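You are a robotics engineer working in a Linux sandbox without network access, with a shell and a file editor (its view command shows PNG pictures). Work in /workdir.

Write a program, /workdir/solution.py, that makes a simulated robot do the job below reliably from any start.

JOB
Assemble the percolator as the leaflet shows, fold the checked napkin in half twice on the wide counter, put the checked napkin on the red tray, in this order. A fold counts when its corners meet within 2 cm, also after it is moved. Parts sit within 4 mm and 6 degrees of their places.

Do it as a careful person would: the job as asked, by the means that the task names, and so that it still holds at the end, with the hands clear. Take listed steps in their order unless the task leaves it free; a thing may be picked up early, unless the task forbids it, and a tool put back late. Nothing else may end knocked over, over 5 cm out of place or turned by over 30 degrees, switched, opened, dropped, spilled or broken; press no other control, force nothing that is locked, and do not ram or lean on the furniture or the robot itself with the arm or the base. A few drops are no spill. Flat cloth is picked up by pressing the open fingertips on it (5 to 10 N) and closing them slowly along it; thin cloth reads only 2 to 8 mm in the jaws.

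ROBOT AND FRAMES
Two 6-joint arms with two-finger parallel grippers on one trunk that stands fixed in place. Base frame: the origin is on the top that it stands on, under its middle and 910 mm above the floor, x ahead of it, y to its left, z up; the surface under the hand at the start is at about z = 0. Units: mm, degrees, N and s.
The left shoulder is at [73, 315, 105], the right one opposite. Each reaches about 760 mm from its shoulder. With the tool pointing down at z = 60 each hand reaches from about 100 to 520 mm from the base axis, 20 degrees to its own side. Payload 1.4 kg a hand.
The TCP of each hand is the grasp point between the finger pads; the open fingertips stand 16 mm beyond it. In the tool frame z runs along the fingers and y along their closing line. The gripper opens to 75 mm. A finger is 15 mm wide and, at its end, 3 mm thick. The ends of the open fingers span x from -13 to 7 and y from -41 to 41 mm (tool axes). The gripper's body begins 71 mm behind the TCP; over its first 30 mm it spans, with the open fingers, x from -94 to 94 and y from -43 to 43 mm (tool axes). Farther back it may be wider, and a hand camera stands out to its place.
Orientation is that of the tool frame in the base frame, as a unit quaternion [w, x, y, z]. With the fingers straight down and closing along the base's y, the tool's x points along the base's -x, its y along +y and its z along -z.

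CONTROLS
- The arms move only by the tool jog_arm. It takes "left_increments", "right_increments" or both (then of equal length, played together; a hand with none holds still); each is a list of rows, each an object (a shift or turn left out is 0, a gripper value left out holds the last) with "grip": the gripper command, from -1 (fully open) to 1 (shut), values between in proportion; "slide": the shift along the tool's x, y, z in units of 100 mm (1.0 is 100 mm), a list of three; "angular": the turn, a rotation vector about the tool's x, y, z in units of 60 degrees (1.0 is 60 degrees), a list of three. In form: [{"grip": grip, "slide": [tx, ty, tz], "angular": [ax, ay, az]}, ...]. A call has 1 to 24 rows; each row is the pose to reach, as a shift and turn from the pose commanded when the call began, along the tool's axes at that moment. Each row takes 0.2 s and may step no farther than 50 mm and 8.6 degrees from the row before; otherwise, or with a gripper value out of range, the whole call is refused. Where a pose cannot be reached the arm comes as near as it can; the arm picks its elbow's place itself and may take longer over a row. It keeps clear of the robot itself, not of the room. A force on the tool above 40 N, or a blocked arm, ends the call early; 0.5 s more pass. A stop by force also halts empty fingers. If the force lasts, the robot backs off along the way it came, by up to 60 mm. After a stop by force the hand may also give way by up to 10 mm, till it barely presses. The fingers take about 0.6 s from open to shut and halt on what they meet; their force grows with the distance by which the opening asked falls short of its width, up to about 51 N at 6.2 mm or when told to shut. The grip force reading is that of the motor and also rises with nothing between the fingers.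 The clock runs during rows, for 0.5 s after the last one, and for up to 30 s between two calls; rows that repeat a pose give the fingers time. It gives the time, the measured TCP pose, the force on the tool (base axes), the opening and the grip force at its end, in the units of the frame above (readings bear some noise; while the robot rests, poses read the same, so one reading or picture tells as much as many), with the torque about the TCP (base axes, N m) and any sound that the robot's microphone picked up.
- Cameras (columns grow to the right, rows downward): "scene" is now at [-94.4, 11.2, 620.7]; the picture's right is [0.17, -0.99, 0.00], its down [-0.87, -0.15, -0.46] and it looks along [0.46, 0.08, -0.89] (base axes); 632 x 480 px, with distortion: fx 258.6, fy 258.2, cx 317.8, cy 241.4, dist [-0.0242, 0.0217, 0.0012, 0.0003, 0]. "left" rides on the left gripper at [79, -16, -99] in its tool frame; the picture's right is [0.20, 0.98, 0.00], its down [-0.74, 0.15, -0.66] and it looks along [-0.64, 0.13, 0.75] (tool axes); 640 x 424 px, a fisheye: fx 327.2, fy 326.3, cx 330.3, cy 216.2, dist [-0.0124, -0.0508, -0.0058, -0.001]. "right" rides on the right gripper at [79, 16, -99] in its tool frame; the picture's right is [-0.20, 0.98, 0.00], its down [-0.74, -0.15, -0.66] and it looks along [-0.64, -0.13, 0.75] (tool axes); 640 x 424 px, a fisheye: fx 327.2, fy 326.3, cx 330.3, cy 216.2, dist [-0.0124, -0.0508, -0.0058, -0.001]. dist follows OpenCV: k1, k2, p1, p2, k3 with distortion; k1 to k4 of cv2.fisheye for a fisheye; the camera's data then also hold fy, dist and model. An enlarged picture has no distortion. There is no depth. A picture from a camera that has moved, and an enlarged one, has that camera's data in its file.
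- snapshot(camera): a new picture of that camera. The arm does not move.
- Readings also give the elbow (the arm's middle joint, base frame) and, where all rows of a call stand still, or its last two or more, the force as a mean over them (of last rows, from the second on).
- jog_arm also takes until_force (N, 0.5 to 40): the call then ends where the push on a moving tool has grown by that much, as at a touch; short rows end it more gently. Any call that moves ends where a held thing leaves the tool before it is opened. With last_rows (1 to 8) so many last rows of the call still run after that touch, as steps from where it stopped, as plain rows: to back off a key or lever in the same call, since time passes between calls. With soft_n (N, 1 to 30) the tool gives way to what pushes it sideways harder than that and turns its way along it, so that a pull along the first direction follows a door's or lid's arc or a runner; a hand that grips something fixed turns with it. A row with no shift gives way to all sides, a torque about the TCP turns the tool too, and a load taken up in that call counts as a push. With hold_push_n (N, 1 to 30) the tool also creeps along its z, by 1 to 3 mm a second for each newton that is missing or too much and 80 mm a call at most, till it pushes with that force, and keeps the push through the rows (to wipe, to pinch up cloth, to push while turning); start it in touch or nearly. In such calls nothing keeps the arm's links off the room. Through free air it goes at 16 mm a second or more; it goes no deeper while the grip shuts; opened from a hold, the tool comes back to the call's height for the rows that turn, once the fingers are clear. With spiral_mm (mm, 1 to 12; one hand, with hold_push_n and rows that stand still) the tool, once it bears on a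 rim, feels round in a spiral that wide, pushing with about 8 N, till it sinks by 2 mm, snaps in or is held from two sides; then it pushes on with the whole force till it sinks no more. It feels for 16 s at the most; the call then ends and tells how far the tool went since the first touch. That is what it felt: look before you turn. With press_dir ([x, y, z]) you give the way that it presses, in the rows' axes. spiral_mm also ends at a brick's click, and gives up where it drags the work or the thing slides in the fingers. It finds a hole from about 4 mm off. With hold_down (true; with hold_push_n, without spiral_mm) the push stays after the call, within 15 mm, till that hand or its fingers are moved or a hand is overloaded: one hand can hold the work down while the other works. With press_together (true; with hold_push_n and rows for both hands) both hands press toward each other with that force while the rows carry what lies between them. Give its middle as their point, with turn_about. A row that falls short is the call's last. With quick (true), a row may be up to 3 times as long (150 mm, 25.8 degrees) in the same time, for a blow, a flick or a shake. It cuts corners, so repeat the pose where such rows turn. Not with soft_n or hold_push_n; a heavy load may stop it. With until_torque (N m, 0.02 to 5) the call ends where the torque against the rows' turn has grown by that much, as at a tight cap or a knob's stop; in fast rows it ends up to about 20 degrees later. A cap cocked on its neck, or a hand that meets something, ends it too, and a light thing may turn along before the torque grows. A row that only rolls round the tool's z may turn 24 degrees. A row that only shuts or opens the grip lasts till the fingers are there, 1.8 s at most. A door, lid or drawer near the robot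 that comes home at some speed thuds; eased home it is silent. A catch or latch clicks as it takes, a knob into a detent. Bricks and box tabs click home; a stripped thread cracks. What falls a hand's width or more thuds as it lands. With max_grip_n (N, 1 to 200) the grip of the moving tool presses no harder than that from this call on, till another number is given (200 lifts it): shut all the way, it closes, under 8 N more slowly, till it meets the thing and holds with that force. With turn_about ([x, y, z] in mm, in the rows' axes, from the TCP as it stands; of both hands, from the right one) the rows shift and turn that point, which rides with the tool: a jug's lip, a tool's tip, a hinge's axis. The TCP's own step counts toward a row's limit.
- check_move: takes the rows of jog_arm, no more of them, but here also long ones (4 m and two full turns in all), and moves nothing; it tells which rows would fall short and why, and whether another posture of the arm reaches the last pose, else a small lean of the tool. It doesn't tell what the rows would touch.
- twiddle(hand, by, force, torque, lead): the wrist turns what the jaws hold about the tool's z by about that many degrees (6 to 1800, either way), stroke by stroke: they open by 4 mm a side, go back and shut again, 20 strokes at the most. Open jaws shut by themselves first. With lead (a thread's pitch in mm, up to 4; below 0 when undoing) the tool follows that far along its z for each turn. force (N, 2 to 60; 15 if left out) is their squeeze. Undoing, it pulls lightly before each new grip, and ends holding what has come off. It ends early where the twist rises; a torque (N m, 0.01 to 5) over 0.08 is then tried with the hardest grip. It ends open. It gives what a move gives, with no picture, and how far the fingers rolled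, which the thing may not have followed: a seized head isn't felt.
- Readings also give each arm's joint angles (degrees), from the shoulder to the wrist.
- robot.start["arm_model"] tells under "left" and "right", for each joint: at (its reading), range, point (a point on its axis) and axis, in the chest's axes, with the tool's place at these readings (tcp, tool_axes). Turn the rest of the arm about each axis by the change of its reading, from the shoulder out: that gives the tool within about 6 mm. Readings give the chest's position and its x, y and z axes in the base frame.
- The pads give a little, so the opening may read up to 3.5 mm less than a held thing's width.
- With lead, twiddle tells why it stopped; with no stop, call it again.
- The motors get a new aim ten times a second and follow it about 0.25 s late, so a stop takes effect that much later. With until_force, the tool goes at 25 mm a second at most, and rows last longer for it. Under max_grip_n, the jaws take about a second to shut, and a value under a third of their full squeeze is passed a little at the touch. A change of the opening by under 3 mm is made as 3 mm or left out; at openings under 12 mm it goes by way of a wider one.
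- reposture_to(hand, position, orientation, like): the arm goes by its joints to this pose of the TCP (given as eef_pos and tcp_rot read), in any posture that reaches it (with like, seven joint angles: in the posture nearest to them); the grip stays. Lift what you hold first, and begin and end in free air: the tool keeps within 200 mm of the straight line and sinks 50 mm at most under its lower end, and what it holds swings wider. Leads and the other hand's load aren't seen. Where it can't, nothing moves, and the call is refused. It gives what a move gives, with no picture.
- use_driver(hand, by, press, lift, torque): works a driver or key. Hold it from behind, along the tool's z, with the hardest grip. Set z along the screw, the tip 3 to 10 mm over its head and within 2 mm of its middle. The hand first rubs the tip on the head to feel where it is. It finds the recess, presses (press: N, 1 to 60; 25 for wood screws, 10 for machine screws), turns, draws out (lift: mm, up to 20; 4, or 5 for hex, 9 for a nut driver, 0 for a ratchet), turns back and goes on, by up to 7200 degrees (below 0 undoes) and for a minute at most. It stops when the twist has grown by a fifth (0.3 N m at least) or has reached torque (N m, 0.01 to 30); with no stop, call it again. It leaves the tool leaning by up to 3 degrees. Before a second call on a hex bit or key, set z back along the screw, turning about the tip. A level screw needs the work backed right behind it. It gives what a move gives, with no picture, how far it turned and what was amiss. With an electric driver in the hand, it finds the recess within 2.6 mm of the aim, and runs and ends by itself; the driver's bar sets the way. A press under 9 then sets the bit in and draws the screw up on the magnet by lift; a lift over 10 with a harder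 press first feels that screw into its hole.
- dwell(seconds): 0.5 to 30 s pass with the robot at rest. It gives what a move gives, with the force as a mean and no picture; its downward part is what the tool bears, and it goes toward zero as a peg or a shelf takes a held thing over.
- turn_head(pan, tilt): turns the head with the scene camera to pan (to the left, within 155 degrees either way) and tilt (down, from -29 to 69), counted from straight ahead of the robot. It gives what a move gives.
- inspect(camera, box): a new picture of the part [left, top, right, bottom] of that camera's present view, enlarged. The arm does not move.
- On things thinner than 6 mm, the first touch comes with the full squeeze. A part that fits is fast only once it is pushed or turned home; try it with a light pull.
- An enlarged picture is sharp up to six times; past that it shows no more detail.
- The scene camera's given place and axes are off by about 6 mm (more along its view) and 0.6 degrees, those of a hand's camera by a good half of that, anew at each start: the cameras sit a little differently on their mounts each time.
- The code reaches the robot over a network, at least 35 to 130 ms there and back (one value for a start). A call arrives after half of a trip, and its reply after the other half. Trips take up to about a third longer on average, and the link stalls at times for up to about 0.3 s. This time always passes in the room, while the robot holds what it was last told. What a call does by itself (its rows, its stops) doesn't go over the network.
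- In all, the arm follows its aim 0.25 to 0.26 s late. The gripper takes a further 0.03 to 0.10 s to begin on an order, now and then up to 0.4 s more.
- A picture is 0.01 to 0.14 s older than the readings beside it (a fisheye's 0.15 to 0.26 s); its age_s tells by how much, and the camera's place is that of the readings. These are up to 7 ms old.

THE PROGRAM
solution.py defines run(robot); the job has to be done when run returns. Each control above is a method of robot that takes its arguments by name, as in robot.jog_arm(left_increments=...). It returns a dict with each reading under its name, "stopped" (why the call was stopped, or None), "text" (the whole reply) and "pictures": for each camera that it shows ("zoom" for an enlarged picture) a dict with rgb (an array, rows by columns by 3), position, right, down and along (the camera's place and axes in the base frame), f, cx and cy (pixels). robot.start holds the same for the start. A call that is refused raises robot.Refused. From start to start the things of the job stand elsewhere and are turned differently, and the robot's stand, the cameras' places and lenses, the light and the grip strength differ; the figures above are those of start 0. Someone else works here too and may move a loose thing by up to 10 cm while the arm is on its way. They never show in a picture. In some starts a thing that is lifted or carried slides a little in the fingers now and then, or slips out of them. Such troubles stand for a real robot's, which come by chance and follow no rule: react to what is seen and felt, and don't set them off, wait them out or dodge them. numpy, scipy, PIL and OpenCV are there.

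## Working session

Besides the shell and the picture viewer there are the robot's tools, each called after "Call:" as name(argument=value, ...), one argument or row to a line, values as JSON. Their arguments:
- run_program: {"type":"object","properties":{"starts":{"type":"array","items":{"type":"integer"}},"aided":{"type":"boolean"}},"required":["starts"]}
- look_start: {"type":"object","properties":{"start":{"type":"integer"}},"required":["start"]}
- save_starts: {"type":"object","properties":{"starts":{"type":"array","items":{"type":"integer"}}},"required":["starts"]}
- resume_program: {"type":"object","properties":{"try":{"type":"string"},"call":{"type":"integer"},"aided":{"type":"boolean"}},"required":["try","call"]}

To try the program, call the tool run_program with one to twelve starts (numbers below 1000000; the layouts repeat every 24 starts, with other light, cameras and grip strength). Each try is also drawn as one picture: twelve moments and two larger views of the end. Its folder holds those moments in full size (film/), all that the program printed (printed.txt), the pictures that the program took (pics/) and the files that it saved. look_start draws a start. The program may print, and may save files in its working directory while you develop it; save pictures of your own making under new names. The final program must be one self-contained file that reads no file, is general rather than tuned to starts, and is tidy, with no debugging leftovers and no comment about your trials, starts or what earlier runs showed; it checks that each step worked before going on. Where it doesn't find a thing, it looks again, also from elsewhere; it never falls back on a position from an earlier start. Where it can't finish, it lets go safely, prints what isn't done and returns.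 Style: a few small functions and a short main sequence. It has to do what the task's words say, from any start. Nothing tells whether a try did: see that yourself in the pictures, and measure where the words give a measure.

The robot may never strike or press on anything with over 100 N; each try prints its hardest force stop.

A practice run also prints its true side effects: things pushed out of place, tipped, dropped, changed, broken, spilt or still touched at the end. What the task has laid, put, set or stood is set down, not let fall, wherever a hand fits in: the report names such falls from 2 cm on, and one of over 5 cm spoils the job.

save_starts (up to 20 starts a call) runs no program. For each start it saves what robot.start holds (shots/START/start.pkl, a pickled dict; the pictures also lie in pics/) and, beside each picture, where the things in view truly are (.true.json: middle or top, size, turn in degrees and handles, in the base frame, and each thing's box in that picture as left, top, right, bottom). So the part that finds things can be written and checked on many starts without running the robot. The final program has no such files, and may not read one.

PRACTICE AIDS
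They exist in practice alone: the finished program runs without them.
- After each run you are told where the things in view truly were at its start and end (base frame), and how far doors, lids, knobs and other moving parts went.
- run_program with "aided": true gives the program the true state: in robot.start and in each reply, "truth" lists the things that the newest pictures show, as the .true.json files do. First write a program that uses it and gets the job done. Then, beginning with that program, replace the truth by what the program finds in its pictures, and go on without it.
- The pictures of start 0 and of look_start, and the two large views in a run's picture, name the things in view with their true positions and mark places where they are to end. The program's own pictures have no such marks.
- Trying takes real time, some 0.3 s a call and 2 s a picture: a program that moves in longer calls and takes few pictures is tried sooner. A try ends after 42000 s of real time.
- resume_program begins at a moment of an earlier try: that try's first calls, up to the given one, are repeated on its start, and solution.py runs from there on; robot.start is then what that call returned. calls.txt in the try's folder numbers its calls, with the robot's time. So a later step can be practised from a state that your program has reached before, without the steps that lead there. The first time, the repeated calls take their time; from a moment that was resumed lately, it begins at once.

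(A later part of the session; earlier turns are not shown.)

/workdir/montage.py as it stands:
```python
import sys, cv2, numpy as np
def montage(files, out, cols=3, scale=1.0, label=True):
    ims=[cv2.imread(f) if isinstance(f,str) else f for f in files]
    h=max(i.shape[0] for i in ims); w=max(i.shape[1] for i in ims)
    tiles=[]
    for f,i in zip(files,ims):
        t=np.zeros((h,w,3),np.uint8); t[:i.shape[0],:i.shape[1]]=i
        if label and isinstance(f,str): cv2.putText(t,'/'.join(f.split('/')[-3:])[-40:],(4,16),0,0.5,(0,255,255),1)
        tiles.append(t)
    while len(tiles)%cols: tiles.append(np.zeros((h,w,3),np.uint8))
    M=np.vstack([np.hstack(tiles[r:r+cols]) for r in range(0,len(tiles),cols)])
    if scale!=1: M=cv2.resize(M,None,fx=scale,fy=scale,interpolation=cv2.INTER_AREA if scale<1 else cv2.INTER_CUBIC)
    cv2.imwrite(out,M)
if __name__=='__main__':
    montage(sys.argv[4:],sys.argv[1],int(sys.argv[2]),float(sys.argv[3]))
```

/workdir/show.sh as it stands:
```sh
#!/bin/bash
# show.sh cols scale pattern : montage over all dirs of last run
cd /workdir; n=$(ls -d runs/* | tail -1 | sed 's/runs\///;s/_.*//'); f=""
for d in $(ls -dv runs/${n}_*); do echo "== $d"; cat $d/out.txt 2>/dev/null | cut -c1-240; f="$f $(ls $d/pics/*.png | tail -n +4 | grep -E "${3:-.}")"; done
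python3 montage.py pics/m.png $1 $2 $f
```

Call:
run_program(
  starts=[4,28,52,76],
  aided=true,
)

```text
start 4: the program ran to its end; ended at 40 s after 24 calls; force stops 0; side effects: none; picture: runs/011_start4/film.png
truly, at the start (base frame, mm): percolator middle [410.0, 139.0, 58.0], turned -155.0 degrees; pump stem middle [406.0, 322.0, 56.0], turned -88.0 degrees; coil spring middle [348.0, 385.0, 12.0], turned -88.0 degrees; coffee strainer middle [408.0, 449.0, 22.0], turned -88.0 degrees; spreader disc middle [276.0, 445.0, 10.0], turned -88.0 degrees; percolator lid middle [288.0, 321.0, 24.0], turned -88.0 degrees; checked napkin middle [375.0, -202.0, 0.0], its own corners [[186.0, -38.0, 1.0], [214.0, -380.0, 1.0], [555.0, -359.0, 1.0], [527.0, -17.0, 1.0]], 100% lying open; wide counter top [400.0, 20.0, 0.0], turned -90.0 degrees; red tray top [344.0, 381.0, 4.0], turned -88.0 degrees; red tray middle [344.0, 381.0, 6.0], turned -88.0 degrees; microwave door middle [481.0, -543.0, 144.0], turned to 0.0 degrees (shut 0.0, open 100.0); orange t-shirt middle [195.0, 744.0, 2.0], its own corners (two of the hem, then the upper outer ends) [[362.0, 975.0, 2.0], [29.0, 975.0, 2.0], [-57.0, 629.0, 3.0], [447.0, 629.0, 3.0]], the middle of its top edge [195.0, 541.0, 2.0], 100% lying open; microwave time dial middle [236.0, -518.0, 149.0], turned to 0.0 degrees (shut 0.0, open 330.0); microwave stop button middle [258.0, -527.0, 47.0], slid to -0.0 (shut 0.0, open 2.0); microwave start button middle [214.0, -527.0, 47.0], slid to -0.0 (shut 0.0, open 2.0); microwave turntable middle [472.0, -713.0, 49.0], turned to 0.0 degrees (shut 0.0, open 90.0)
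truly, at the end (base frame, mm): percolator middle [410.0, 139.0, 58.0], turned -155.0 degrees; pump stem middle [406.0, 322.0, 56.0], turned -88.0 degrees; coil spring middle [348.0, 385.0, 12.0], turned -88.0 degrees; coffee strainer middle [408.0, 449.0, 22.0], turned -88.0 degrees; spreader disc middle [276.0, 445.0, 10.0], turned -88.0 degrees; percolator lid middle [288.0, 321.0, 24.0], turned -88.0 degrees; checked napkin middle [366.0, -201.0, 1.0], its own corners [[176.0, -46.0, 1.0], [211.0, -382.0, 1.0], [546.0, -355.0, 1.0], [514.0, -14.0, 1.0]], 100% lying open; wide counter top [400.0, 20.0, 0.0], turned -90.0 degrees; red tray top [344.0, 381.0, 4.0], turned -88.0 degrees; red tray middle [344.0, 381.0, 6.0], turned -88.0 degrees; microwave door middle [481.0, -543.0, 144.0], turned to 0.0 degrees (shut 0.0, open 100.0); microwave time dial middle [236.0, -518.0, 149.0], turned to 0.0 degrees (shut 0.0, open 330.0); microwave stop button middle [258.0, -527.0, 47.0], slid to -0.0 (shut 0.0, open 2.0); percolator leaflet middle [671.0, 206.0, 133.0], turned -95.0 degrees; microwave start button middle [214.0, -527.0, 47.0], slid to -0.0 (shut 0.0, open 2.0); glass dish middle [425.0, -728.0, 296.0], turned 180.0 degrees
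truly, parts that move: microwave door turns from 0 (shut) to 100 (open) degrees: 0 at the start, 0 to 0 on the way, 0 at the end; microwave time dial turns from 0 (shut) to 330 (open) degrees: 0 at the start, 0 to 0 on the way, 0 at the end; microwave stop button slides from 0 (shut) to 2 (open) mm: -0 at the start, -0 to -0 on the way, -0 at the end; microwave start button slides from 0 (shut) to 2 (open) mm: -0 at the start, -0 to -0 on the way, -0 at the end; microwave turntable turns from 0 (shut) to 90 (open) degrees: 0 at the start, 0 to 0 on the way, 0 at the end; toaster cancel button slides from 0 (shut) to 2 (open) mm: -0 at the start, -0 to -0 on the way, -0 at the end; toaster browning dial turns from 0 (shut) to 250 (open) degrees: 100 at the start, 100 to 100 on the way, 100 at the end; toaster lever slides from 0 (shut) to 76 (open) mm: -0 at the start, -0 to -0 on the way, -0 at the end

start 28: the program ran to its end; ended at 40 s after 24 calls; force stops 0; side effects: none; picture: runs/011_start28/film.png
truly, at the start (base frame, mm): percolator middle [410.0, 139.0, 58.0], turned -155.0 degrees; pump stem middle [406.0, 322.0, 56.0], turned -88.0 degrees; coil spring middle [348.0, 385.0, 12.0], turned -88.0 degrees; coffee strainer middle [408.0, 449.0, 22.0], turned -88.0 degrees; spreader disc middle [276.0, 445.0, 10.0], turned -88.0 degrees; percolator lid middle [288.0, 321.0, 24.0], turned -88.0 degrees; checked napkin middle [375.0, -202.0, 0.0], its own corners [[186.0, -38.0, 1.0], [214.0, -380.0, 1.0], [555.0, -359.0, 1.0], [527.0, -17.0, 1.0]], 100% lying open; wide counter top [400.0, 20.0, 0.0], turned -90.0 degrees; red tray top [344.0, 381.0, 4.0], turned -88.0 degrees; red tray middle [344.0, 381.0, 6.0], turned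 -88.0 degrees; microwave door middle [481.0, -543.0, 144.0], turned to 0.0 degrees (shut 0.0, open 100.0); orange t-shirt middle [195.0, 744.0, 2.0], its own corners (two of the hem, then the upper outer ends) [[362.0, 975.0, 2.0], [29.0, 975.0, 2.0], [-57.0, 629.0, 3.0], [447.0, 629.0, 3.0]], the middle of its top edge [195.0, 541.0, 2.0], 100% lying open; microwave time dial middle [236.0, -518.0, 149.0], turned to 0.0 degrees (shut 0.0, open 330.0); microwave stop button middle [258.0, -527.0, 47.0], slid to -0.0 (shut 0.0, open 2.0); microwave start button middle [214.0, -527.0, 47.0], slid to -0.0 (shut 0.0, open 2.0); microwave turntable middle [472.0, -713.0, 49.0], turned to 0.0 degrees (shut 0.0, open 90.0)
truly, at the end (base frame, mm): percolator middle [410.0, 139.0, 58.0], turned -155.0 degrees; pump stem middle [406.0, 322.0, 56.0], turned -88.0 degrees; coil spring middle [348.0, 385.0, 12.0], turned -88.0 degrees; coffee strainer middle [408.0, 449.0, 22.0], turned -88.0 degrees; spreader disc middle [276.0, 445.0, 10.0], turned -88.0 degrees; percolator lid middle [288.0, 321.0, 24.0], turned -88.0 degrees; checked napkin middle [354.0, -312.0, 5.0], its own corners [[162.0, -260.0, 1.0], [410.0, -445.0, 18.0], [464.0, -466.0, 1.0], [454.0, -123.0, 1.0]], 63% lying open; wide counter top [400.0, 20.0, 0.0], turned -90.0 degrees; red tray top [344.0, 381.0, 4.0], turned -88.0 degrees; red tray middle [344.0, 381.0, 6.0], turned -88.0 degrees; microwave door middle [481.0, -543.0, 144.0], turned to -0.0 degrees (shut 0.0, open 100.0); microwave time dial middle [236.0, -518.0, 149.0], turned to 0.0 degrees (shut 0.0, open 330.0); microwave stop button middle [258.0, -527.0, 47.0], slid to -0.0 (shut 0.0, open 2.0); glass dish middle [425.0, -728.0, 296.0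], turned 180.0 degrees; microwave start button middle [214.0, -527.0, 47.0], slid to -0.0 (shut 0.0, open 2.0); percolator leaflet middle [671.0, 206.0, 133.0], turned -95.0 degrees
truly, parts that move: microwave door turns from 0 (shut) to 100 (open) degrees: 0 at the start, 0 to 0 on the way, -0 at the end; microwave time dial turns from 0 (shut) to 330 (open) degrees: 0 at the start, 0 to 0 on the way, 0 at the end; microwave stop button slides from 0 (shut) to 2 (open) mm: -0 at the start, -0 to -0 on the way, -0 at the end; microwave start button slides from 0 (shut) to 2 (open) mm: -0 at the start, -0 to -0 on the way, -0 at the end; microwave turntable turns from 0 (shut) to 90 (open) degrees: 0 at the start, 0 to 0 on the way, 0 at the end; toaster cancel button slides from 0 (shut) to 2 (open) mm: -0 at the start, -0 to -0 on the way, -0 at the end; toaster browning dial turns from 0 (shut) to 250 (open) degrees: 100 at the start, 100 to 100 on the way, 100 at the end; toaster lever slides from 0 (shut) to 76 (open) mm: -0 at the start, -0 to -0 on the way, -0 at the end

start 52: the program ran to its end; ended at 32 s after 24 calls; force stops 0; side effects: none; picture: runs/011_start52/film.png
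truly, at the start (base frame, mm): percolator middle [410.0, 139.0, 58.0], turned -155.0 degrees; pump stem middle [406.0, 322.0, 56.0], turned -88.0 degrees; coil spring middle [348.0, 385.0, 12.0], turned -88.0 degrees; coffee strainer middle [408.0, 449.0, 22.0], turned -88.0 degrees; spreader disc middle [276.0, 445.0, 10.0], turned -88.0 degrees; percolator lid middle [288.0, 321.0, 24.0], turned -88.0 degrees; checked napkin middle [375.0, -202.0, 0.0], its own corners [[186.0, -38.0, 1.0], [214.0, -380.0, 1.0], [555.0, -359.0, 1.0], [527.0, -17.0, 1.0]], 100% lying open; wide counter top [400.0, 20.0, 0.0], turned -90.0 degrees; red tray top [344.0, 381.0, 4.0], turned -88.0 degrees; red tray middle [344.0, 381.0, 6.0], turned -88.0 degrees; microwave door middle [481.0, -543.0, 144.0], turned to 0.0 degrees (shut 0.0, open 100.0); orange t-shirt middle [195.0, 744.0, 2.0], its own corners (two of the hem, then the upper outer ends) [[362.0, 975.0, 2.0], [29.0, 975.0, 2.0], [-57.0, 629.0, 3.0], [447.0, 629.0, 3.0]], the middle of its top edge [195.0, 541.0, 2.0], 100% lying open; microwave time dial middle [236.0, -518.0, 149.0], turned to 0.0 degrees (shut 0.0, open 330.0); microwave stop button middle [258.0, -527.0, 47.0], slid to -0.0 (shut 0.0, open 2.0); microwave start button middle [214.0, -527.0, 47.0], slid to -0.0 (shut 0.0, open 2.0); microwave turntable middle [472.0, -713.0, 49.0], turned to 0.0 degrees (shut 0.0, open 90.0)
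truly, at the end (base frame, mm): percolator middle [410.0, 139.0, 58.0], turned -155.0 degrees; pump stem middle [406.0, 322.0, 56.0], turned -88.0 degrees; coil spring middle [348.0, 385.0, 12.0], turned -88.0 degrees; coffee strainer middle [408.0, 449.0, 22.0], turned -88.0 degrees; spreader disc middle [276.0, 445.0, 10.0], turned -88.0 degrees; percolator lid middle [288.0, 321.0, 24.0], turned -88.0 degrees; checked napkin middle [375.0, -202.0, 0.0], its own corners [[186.0, -38.0, 1.0], [214.0, -380.0, 1.0], [555.0, -359.0, 1.0], [527.0, -17.0, 1.0]], 100% lying open; wide counter top [400.0, 20.0, 0.0], turned -90.0 degrees; red tray top [344.0, 381.0, 4.0], turned -88.0 degrees; red tray middle [344.0, 381.0, 6.0], turned -88.0 degrees; microwave door middle [481.0, -543.0, 144.0], turned to 0.0 degrees (shut 0.0, open 100.0); glass dish middle [425.0, -728.0, 296.0], turned 180.0 degrees; percolator leaflet middle [671.0, 206.0, 133.0], turned -95.0 degrees; microwave turntable middle [472.0, -713.0, 49.0], turned to 0.0 degrees (shut 0.0, open 90.0)
truly, parts that move: microwave door turns from 0 (shut) to 100 (open) degrees: 0 at the start, 0 to 0 on the way, 0 at the end; microwave time dial turns from 0 (shut) to 330 (open) degrees: 0 at the start, 0 to 0 on the way, 0 at the end; microwave stop button slides from 0 (shut) to 2 (open) mm: -0 at the start, -0 to -0 on the way, -0 at the end; microwave start button slides from 0 (shut) to 2 (open) mm: -0 at the start, -0 to -0 on the way, -0 at the end; microwave turntable turns from 0 (shut) to 90 (open) degrees: 0 at the start, 0 to 0 on the way, 0 at the end; toaster cancel button slides from 0 (shut) to 2 (open) mm: -0 at the start, -0 to -0 on the way, -0 at the end; toaster browning dial turns from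 0 (shut) to 250 (open) degrees: 100 at the start, 100 to 100 on the way, 100 at the end; toaster lever slides from 0 (shut) to 76 (open) mm: -0 at the start, -0 to -0 on the way, -0 at the end

start 76: the program ran to its end; ended at 40 s after 24 calls; force stops 0; side effects: none; picture: runs/011_start76/film.png
truly, at the start (base frame, mm): percolator middle [410.0, 139.0, 58.0], turned -155.0 degrees; pump stem middle [406.0, 322.0, 56.0], turned -88.0 degrees; coil spring middle [348.0, 385.0, 12.0], turned -88.0 degrees; coffee strainer middle [408.0, 449.0, 22.0], turned -88.0 degrees; spreader disc middle [276.0, 445.0, 10.0], turned -88.0 degrees; percolator lid middle [288.0, 321.0, 24.0], turned -88.0 degrees; checked napkin middle [375.0, -202.0, 0.0], its own corners [[186.0, -38.0, 1.0], [214.0, -380.0, 1.0], [555.0, -359.0, 1.0], [527.0, -17.0, 1.0]], 100% lying open; wide counter top [400.0, 20.0, 0.0], turned -90.0 degrees; red tray top [344.0, 381.0, 4.0], turned -88.0 degrees; red tray middle [344.0, 381.0, 6.0], turned -88.0 degrees; microwave door middle [481.0, -543.0, 144.0], turned to 0.0 degrees (shut 0.0, open 100.0); orange t-shirt middle [195.0, 744.0, 2.0], its own corners (two of the hem, then the upper outer ends) [[362.0, 975.0, 2.0], [29.0, 975.0, 2.0], [-57.0, 629.0, 3.0], [447.0, 629.0, 3.0]], the middle of its top edge [195.0, 541.0, 2.0], 100% lying open; microwave time dial middle [236.0, -518.0, 149.0], turned to 0.0 degrees (shut 0.0, open 330.0); microwave stop button middle [258.0, -527.0, 47.0], slid to -0.0 (shut 0.0, open 2.0); microwave start button middle [214.0, -527.0, 47.0], slid to -0.0 (shut 0.0, open 2.0); microwave turntable middle [472.0, -713.0, 49.0], turned to 0.0 degrees (shut 0.0, open 90.0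)
truly, at the end (base frame, mm): percolator middle [410.0, 139.0, 58.0], turned -155.0 degrees; pump stem middle [406.0, 322.0, 56.0], turned -88.0 degrees; coil spring middle [348.0, 385.0, 12.0], turned -88.0 degrees; coffee strainer middle [408.0, 449.0, 22.0], turned -88.0 degrees; spreader disc middle [276.0, 445.0, 10.0], turned -88.0 degrees; percolator lid middle [288.0, 321.0, 24.0], turned -88.0 degrees; checked napkin middle [367.0, -201.0, 0.0], its own corners [[168.0, -55.0, 1.0], [221.0, -387.0, 8.0], [557.0, -345.0, 1.0], [504.0, -5.0, 1.0]], 100% lying open; wide counter top [400.0, 20.0, 0.0], turned -90.0 degrees; red tray top [344.0, 381.0, 4.0], turned -88.0 degrees; red tray middle [344.0, 381.0, 6.0], turned -88.0 degrees; microwave door middle [481.0, -543.0, 144.0], turned to 0.0 degrees (shut 0.0, open 100.0); microwave time dial middle [236.0, -518.0, 149.0], turned to 0.0 degrees (shut 0.0, open 330.0); microwave stop button middle [258.0, -527.0, 47.0], slid to -0.0 (shut 0.0, open 2.0); microwave start button middle [214.0, -527.0, 47.0], slid to -0.0 (shut 0.0, open 2.0); glass dish middle [425.0, -728.0, 296.0], turned 180.0 degrees; percolator leaflet middle [671.0, 206.0, 133.0], turned -95.0 degrees
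truly, parts that move: microwave door turns from 0 (shut) to 100 (open) degrees: 0 at the start, 0 to 0 on the way, 0 at the end; microwave time dial turns from 0 (shut) to 330 (open) degrees: 0 at the start, 0 to 0 on the way, 0 at the end; microwave stop button slides from 0 (shut) to 2 (open) mm: -0 at the start, -0 to -0 on the way, -0 at the end; microwave start button slides from 0 (shut) to 2 (open) mm: -0 at the start, -0 to -0 on the way, -0 at the end; microwave turntable turns from 0 (shut) to 90 (open) degrees: 0 at the start, 0 to 0 on the way, 0 at the end; toaster cancel button slides from 0 (shut) to 2 (open) mm: -0 at the start, -0 to -0 on the way, -0 at the end; toaster browning dial turns from 0 (shut) to 250 (open) degrees: 100 at the start, 100 to 100 on the way, 100 at the end; toaster lever slides from 0 (shut) to 76 (open) mm: -0 at the start, -0 to -0 on the way, -0 at the end
```

```bash
cd /workdir; sed -i 's/ls -dtr runs\/${n}_\*/ls -dv runs\/${n}_*/' show.sh; ./show.sh 5 0.6 zoom
```

```text
== runs/011_start4
pinch [(0.0, 38.3), (0.0, 25.2)] None
pinched [[176, -48, 1], [241, -389, 0], [550, -355, 1], [513, -13, 1]] [[201, -57, 20], [238, -380, 11]] [0.0, 0.0]
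top [[176, -46, 1], [211, -382, 1], [550, -355, 1], [513, -13, 1]] [[176, -53, 165], [197, -366, 167]] [0.0, 0.0]
arc [[176, -46, 1], [211, -382, 1], [550, -355, 0], [513, -13, 1]] [[500, -31, 29], [533, -340, 17]] [0.0, 0.0]
open [[176, -46, 1], [211, -382, 1], [538, -357, 0], [514, -15, 1]] [[500, -31, 29], [538, -341, 19]] [30.1, 30.1]
STOP None ["left hand out of reach, approached as far as the arm can: row 3 (row 3: the arm can't take that pose from this posture; short by 6.0 mm and 2.0 degrees)"]
end [[176, -46, 1], [211, -382, 1], [546, -355, 1], [514, -14, 1]] [[300, 301, 219], [480, -327, 259]] [30.1, 30.1]
== runs/011_start28
pinch [(0.0, 40.7), (1.5, 53.4)] None
pinched [[202, -66, 0], [246, -376, 1], [563, -355, 1], [513, -15, 1]] [[205, -70, 20], [255, -375, 6]] [0.0, 1.5]
top [[136, -87, 1], [186, -358, 153], [446, -457, 1], [471, -114, 1]] [[175, -50, 167], [196, -365, 161]] [0.0, 1.5]
arc [[162, -261, 1], [424, -436, 5], [475, -458, 1], [450, -118, 1]] [[455, -130, 29], [428, -446, 14]] [0.0, 1.5]
open [[162, -260, 1], [415, -443, 15], [462, -466, 1], [454, -123, 1]] [[455, -130, 28], [429, -447, 14]] [29.9, 30.6]
STOP None ["left hand out of reach, approached as far as the arm can: row 1 (row 1: the arm can't take that pose from this posture; short by 8.0 mm and 1.0 degrees)"]
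end [[162, -260, 1], [410, -445, 18], [464, -466, 1], [454, -123, 1]] [[297, 297, 216], [479, -332, 264]] [29.9, 30.6]
== runs/011_start52
STOP None ["right hand out of reach, approached as far as the arm can: row 1 (row 1: the arm would meet the robot's body; short by 13.0 mm and 0.0 degrees)"]
STOP None ["right hand out of reach, approached as far as the arm can: row 1 (row 1: the arm would meet the robot's body; short by 17.0 mm and 0.0 degrees)"]
pinch [(0.0, 37.7), (0.0, 38.1)] None
pinched [[186, -39, 0], [214, -380, 1], [555, -359, 1], [527, -17, 1]] [[208, -55, 19], [246, -362, 41]] [0.0, 0.0]
STOP stopped in row 1 (right hand): the arm was blocked (arm near the robot's body); the commanded pose is now the measured one ["right hand out of reach, approached as far as the arm can: row 1 (row 1: the arm would meet the robot's body; 
top [[186, -39, 1], [214, -380, 1], [555, -359, 1], [527, -17, 1]] [[207, -54, 20], [246, -362, 41]] [0.0, 0.0]
arc [[186, -38, 1], [214, -380, 1], [555, -359, 1], [527, -17, 1]] [[514, -33, 26], [538, -346, 47]] [0.0, 0.0]
open [[186, -38, 1], [214, -380, 1], [555, -359, 1], [527, -17, 1]] [[514, -33, 25], [541, -346, 48]] [29.9, 29.9]
STOP None ["left hand out of reach, approached as far as the arm can: row 1 (row 1: the arm can't take that pose from this posture; short by 6.0 mm and 2.0 degrees)"]
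end [[186, -38, 1], [214, -380, 1], [555, -359, 1], [527, -17, 1]] [[301, 301, 220], [482, -330, 256]] [29.9, 29.9]
== runs/011_start76
pinch [(0.0, 41.1), (1.1, 53.1)] None
pinched [[173, -53, 1], [238, -388, 0], [558, -344, 1], [505, -4, 1]] [[213, -61, 20], [238, -379, 12]] [0.0, 1.1]
STOP stopped in row 5 (right hand): the held thing left the tool; the commanded pose is now the measured one []
top [[168, -55, 1], [221, -387, 8], [557, -345, 1], [504, -5, 1]] [[200, -55, 60], [224, -371, 66]] [0.0, 0.0]
arc [[168, -55, 1], [221, -387, 8], [557, -345, 1], [504, -5, 1]] [[482, -22, 28], [530, -330, 20]] [0.0, 0.0]
open [[168, -55, 1], [221, -387, 8], [557, -345, 1], [504, -5, 1]] [[482, -23, 28], [533, -331, 20]] [29.9, 29.9]
STOP None ["left hand out of reach, approached as far as the arm can: row 2 (row 2: the arm can't take that pose from this posture; short by 11.0 mm and 4.0 degrees)"]
end [[168, -55, 1], [221, -387, 8], [557, -345, 1], [504, -5, 1]] [[299, 299, 219], [480, -331, 256]] [29.9, 29.9]
```

View /workdir/pics/m.png

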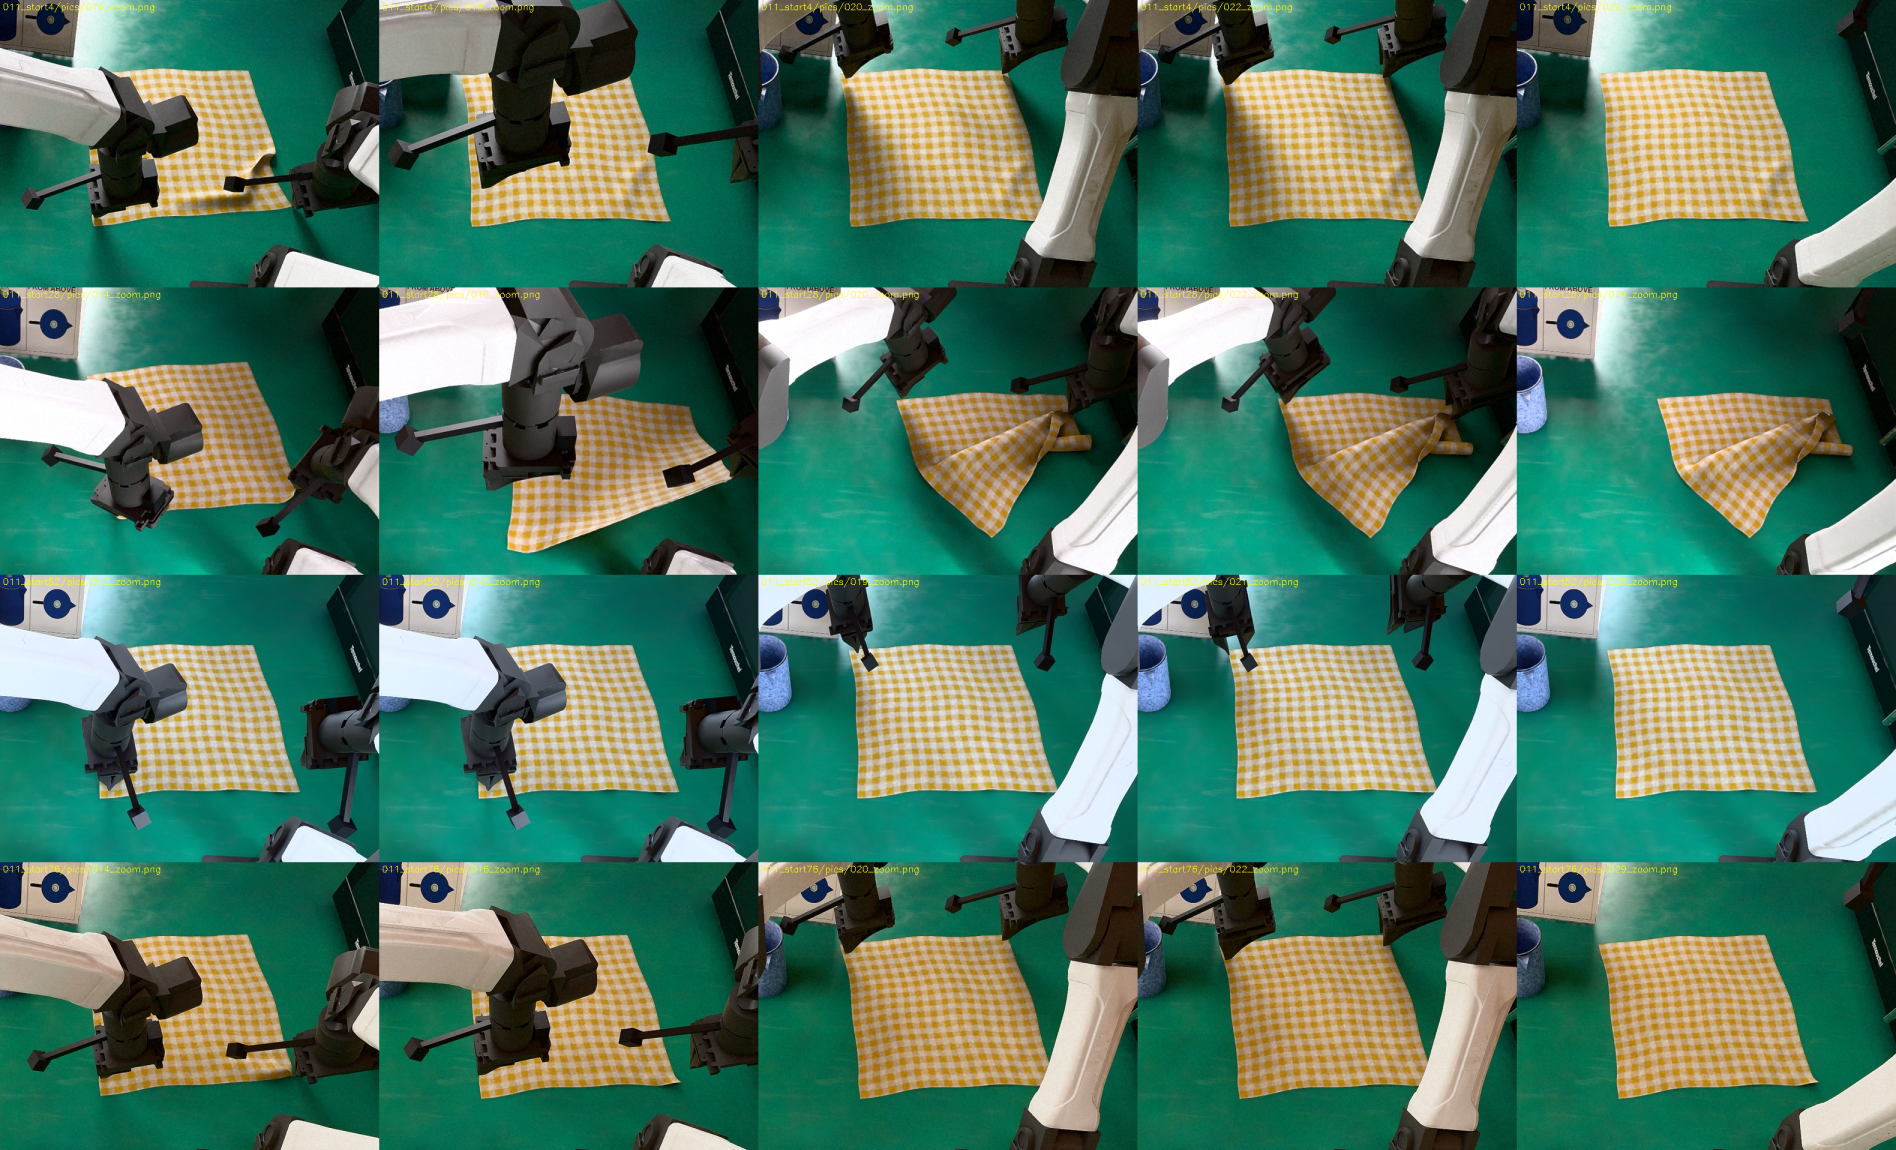

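```bash
cd /workdir; ls; ls dev runs; cat dev/kin.py dev/rig.py dev/base.py
```

```text
dev
layouts.txt
montage.py
pics
runs
shots
show.sh
solution.py
start0
dev:
__pycache__
base.py
calls.py
cam.py
dims.py
kin.py
ov.py
play.py
pnp.pkl
pnp.py
pnp2.pkl
pnp2.py
rig.py

runs:
002_start1
004_start0
005_start1
006_start1
007_start10
007_start14
007_start2
007_start6
008_start2
009_start0
010_start1
010_start25
010_start49
011_start28
011_start4
011_start52
011_start76
import numpy as np
from scipy.spatial.transform import Rotation as Rot

def rigid(R=np.eye(3), p=(0,0,0)):
    T=np.eye(4); T[:3,:3]=R; T[:3,3]=p; return T
def rotvec(v): return Rot.from_rotvec(v).as_matrix()
def turn_of(R): return Rot.from_matrix(R).as_rotvec()
def inv(T): return rigid(T[:3,:3].T, -T[:3,:3].T@T[:3,3])
def unit(v): v=np.asarray(v,float); return v/np.linalg.norm(v)
def read_pose(r,h):
    q=r[h+'_tcp_rot']; return rigid(Rot.from_quat([q[1],q[2],q[3],q[0]]).as_matrix(), r[h+'_eef_pos'])
J=[0,1,3,4,5,6]
class Kin:
    def __init__(s,start,h):
        m=start['arm_model'][h]; c=np.array(start['chest position'])
        s.at=np.radians(m['at'])[J]; s.lim=np.radians(m['range'])[J]
        s.pt=np.array(m['point'])[J]+c; s.ax=np.array([unit(m['axis'][j]) for j in J])
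        s.T0=rigid(Rot.from_matrix(np.array(m['tool_axes']).T).as_matrix(), np.array(m['tcp'])+c)
        s.base=s.pt[0][:2]
    def fk(s,q,jac=False):
        T=np.eye(4); A=[];P=[]
        for i in range(6):
            A.append(T[:3,:3]@s.ax[i]); P.append(T[:3,:3]@s.pt[i]+T[:3,3])
            R=rotvec(s.ax[i]*(q[i]-s.at[i])); T=T@rigid(R,s.pt[i]-R@s.pt[i])
        T=T@s.T0
        if not jac: return T
        A=np.array(A);P=np.array(P)
        return T,np.vstack([np.cross(A,T[:3,3]-P).T,A.T]),P
    def ik(s,T,q=None):
        q=np.radians([0,25,80,70,90,0]) if q is None else q.copy()
        W=np.array([1,1,1,200,200,200.])
        for it in range(60):
            F,Jm,_=s.fk(q,True)
            e=np.r_[T[:3,3]-F[:3,3],turn_of(T[:3,:3]@F[:3,:3].T)]*W
            if np.abs(e).max()<0.05: break
            Jw=Jm*W[:,None]
            dq=np.linalg.solve(Jw.T@Jw+25*np.eye(6),Jw.T@e)
            q+=dq*min(1,0.4/np.abs(dq).max())
        margin=np.degrees(min((q-s.lim[:,0]).min(),(s.lim[:,1]-q).min()))
        return q,(margin if np.abs(e).max()<0.5 else -99)
def tool_R(yaw,lean):
    return Rot.from_euler('ZY',[yaw,180-lean],degrees=True).as_matrix()
class Arm:
    def __init__(s,robot,h):
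        s.robot=robot; s.h=h; s.k=Kin(robot.start,h); s.r=robot.start
    @property
    def T(s): return read_pose(s.r,s.h)
    @property
    def q(s): return np.radians(s.r[s.h+'_joint angles'])[J]
    def az(s,p): return np.degrees(np.arctan2(p[1]-s.k.base[1],p[0]-s.k.base[0]))
    def rows(s,path,step=25,turn=7):
        T0=s.T; A=T0; rows=[]
        for B in path:
            w=turn_of(A[:3,:3].T@B[:3,:3]); d=B[:3,3]-A[:3,3]
            n=int(max(1,np.ceil(np.linalg.norm(d)/step),np.ceil(np.degrees(np.linalg.norm(w))/turn)))
            for i in range(1,n+1):
                D=inv(T0)@rigid(A[:3,:3]@rotvec(w*i/n),A[:3,3]+d*i/n); rows.append(D)
            A=B
        return rows
    def go(s,path,step=25,turn=7,grip=None,**kw):
        if not isinstance(path,list): path=[path]
        rows=s.rows(path,step,turn); B=np.eye(4)
        for i in range(0,len(rows),24):
            rr=[]
            for D in rows[i:i+24]:
                E=inv(B)@D
                rr.append({'slide':(E[:3,3]/100).tolist(),'angular':(np.degrees(turn_of(E[:3,:3]))/60).tolist()})
                if grip is not None: rr[-1]['grip']=grip
            B=D
            s.r=s.robot.jog_arm(**{s.h+'_increments':rr},**kw)
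            if s.r['stopped'] or 'out of reach' in s.r['text']:
                print('STOP',s.r['stopped'],[l for l in s.r['text'].split('\n') if 'reach' in l]); 
                if s.r['stopped']: break
        return s.r
    def grip(s,g,n=1,**kw):
        s.r=s.robot.jog_arm(**{s.h+'_increments':[{'grip':g}]*n},**kw); return s.r
    def at(s,p,lean,roll=0):
        return rigid(tool_R(s.az(p)+roll,lean),p)
from kin import *
from cam import View
import os,builtins
def say(*a):
    with open('out.txt','a') as f: print(*a,file=f)
def variant(): return int(os.getcwd().split('start')[-1].split('_')[0])//24
def blend(A,B,t):
    return rigid(A[:3,:3]@rotvec(turn_of(A[:3,:3].T@B[:3,:3])*t),A[:3,3]+(B[:3,3]-A[:3,3])*t)
def gcmd(w): return float(1-2*w/75)
class Rig:
    def __init__(s,robot):
        s.robot=robot; s.r=robot.start; s.k={h:Kin(robot.start,h) for h in ('left','right')} if 'arm_model' in robot.start else None
    def T(s,h): return read_pose(s.r,h)
    def az(s,h,p): b=(60,300 if h=='left' else -300); return np.degrees(np.arctan2(p[1]-b[1],p[0]-b[0]))
    def at(s,h,p,lean,roll=0):
        a=s.az(h,p); return rigid(Rot.from_euler('ZYZ',[a,180-lean,-roll],degrees=True).as_matrix(),p)
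    def pose(s,h,p,yaw,lean0=0,margin=2):
        """tool yaw given, least radial lean that reaches"""
        a=s.az(h,p); roll=(yaw-a+180)%360-180
        for lean in range(lean0,70,2):
            T=s.at(h,p,lean,roll)
            if s.k[h].ik(T)[1]>margin: return T
        say('unreachable',h,p,yaw); return s.at(h,p,30,roll)
    def go(s,paths,step=25,turn=7,grip=None,**kw):
        paths={h:(p if isinstance(p,list) else [p]) for h,p in paths.items()}
        A={h:s.T(h) for h in paths}; B=dict(A); rows=[]
        for i in range(len(next(iter(paths.values())))):
            n=1
            for h in paths:
                D=inv(A[h])@paths[h][i]; n=max(n,int(np.ceil(np.linalg.norm(D[:3,3])/step)),int(np.ceil(np.degrees(np.linalg.norm(turn_of(D[:3,:3])))/turn)))
            rows+=[{h:blend(A[h],paths[h][i],(j+1)/n) for h in paths} for j in range(n)]
            A={h:paths[h][i] for h in paths}
        for i in range(0,len(rows),24):
            a={h+'_increments':[] for h in paths}
            for row in rows[i:i+24]:
                for h in paths:
                    E=inv(B[h])@row[h]; d={'slide':(E[:3,3]/100).tolist(),'angular':(np.degrees(turn_of(E[:3,:3]))/60).tolist()}
                    if grip is not None: d['grip']=gcmd(grip)
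                    a[h+'_increments'].append(d)
            B=row; s.r=s.robot.jog_arm(**a,**kw)
            if s.r['stopped'] or 'reach' in s.r['text']:
                say('STOP',s.r['stopped'],[l for l in s.r['text'].split('\n') if 'reach' in l])
                if s.r['stopped']: break
        return s.r
    def jaws(s,hands,widths,**kw):
        s.r=s.robot.jog_arm(**{h+'_increments':[{'grip':gcmd(w)} for w in widths] for h in hands},**kw); return s.r
    def lift(s,hands,dz,**kw):
        P={}
        for h in hands:
            T=s.T(h); p=T[:3,3]+[0,0,dz]; y=T[:3,1]; P[h]=s.pose(h,p,np.degrees(np.arctan2(y[1],y[0]))-90)
        return s.go(P,**kw)
def nap(r):
    t=[t for t in r.get('truth',[]) if t['name']=='checked napkin']
    return np.array(t[0]['own_corners']) if t else None
def deg(v): return np.degrees(np.arctan2(v[1],v[0]))
def dirv(a): return np.array([np.cos(np.radians(a)),np.sin(np.radians(a)),0])
def hand(p,yaw,pitch): return rigid(tool_R(yaw,pitch),p)
def reach(G,h,p,yaw,pitch,margin=3):
    a=dirv(G.az(h,p)+90)
    for lean in range(0,70,2):
        T=rigid(rotvec(-a*np.radians(lean))@tool_R(yaw,pitch),p)
        if G.k[h].ik(T)[1]>margin: return T
    say('unreachable',h,p,yaw,pitch); return hand(p,yaw,pitch)
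def pinch(G,H,w,force=7):
    G.jaws(H,[w]*8,hold_push_n=force)
    G.jaws(H,[x for x in np.arange(w-5,14,-5)]+[0,0,0],hold_push_n=force)
    say('pinch',[(G.r[h+'_width'],G.r[h+'_gripper_force']) for h in H],G.r['stopped'])
import numpy as np, pickle, time, os, sys
from scipy.spatial.transform import Rotation as Rot
class Log:
    def __init__(s, robot):
        s.r=robot; s.start=robot.start; s.Refused=robot.Refused; s.log=[('start',{}, {k:v for k,v in robot.start.items() if k!='pictures'})]
    def __getattr__(s,n):
        f=getattr(s.r,n)
        def g(**kw):
            r=f(**kw)
            s.log.append((n,kw,{k:r[k] for k in r.keys() if k!='pictures'}))
            return r
        return g
    def save(s): pickle.dump(s.log,open('log.pkl','wb'))
def pose(r,h):
    q=r[h+'_tcp_rot']; return np.array(r[h+'_eef_pos'],float), Rot.from_quat([q[1],q[2],q[3],q[0]])
DOWN=Rot.from_quat([0,1,0,0])
```

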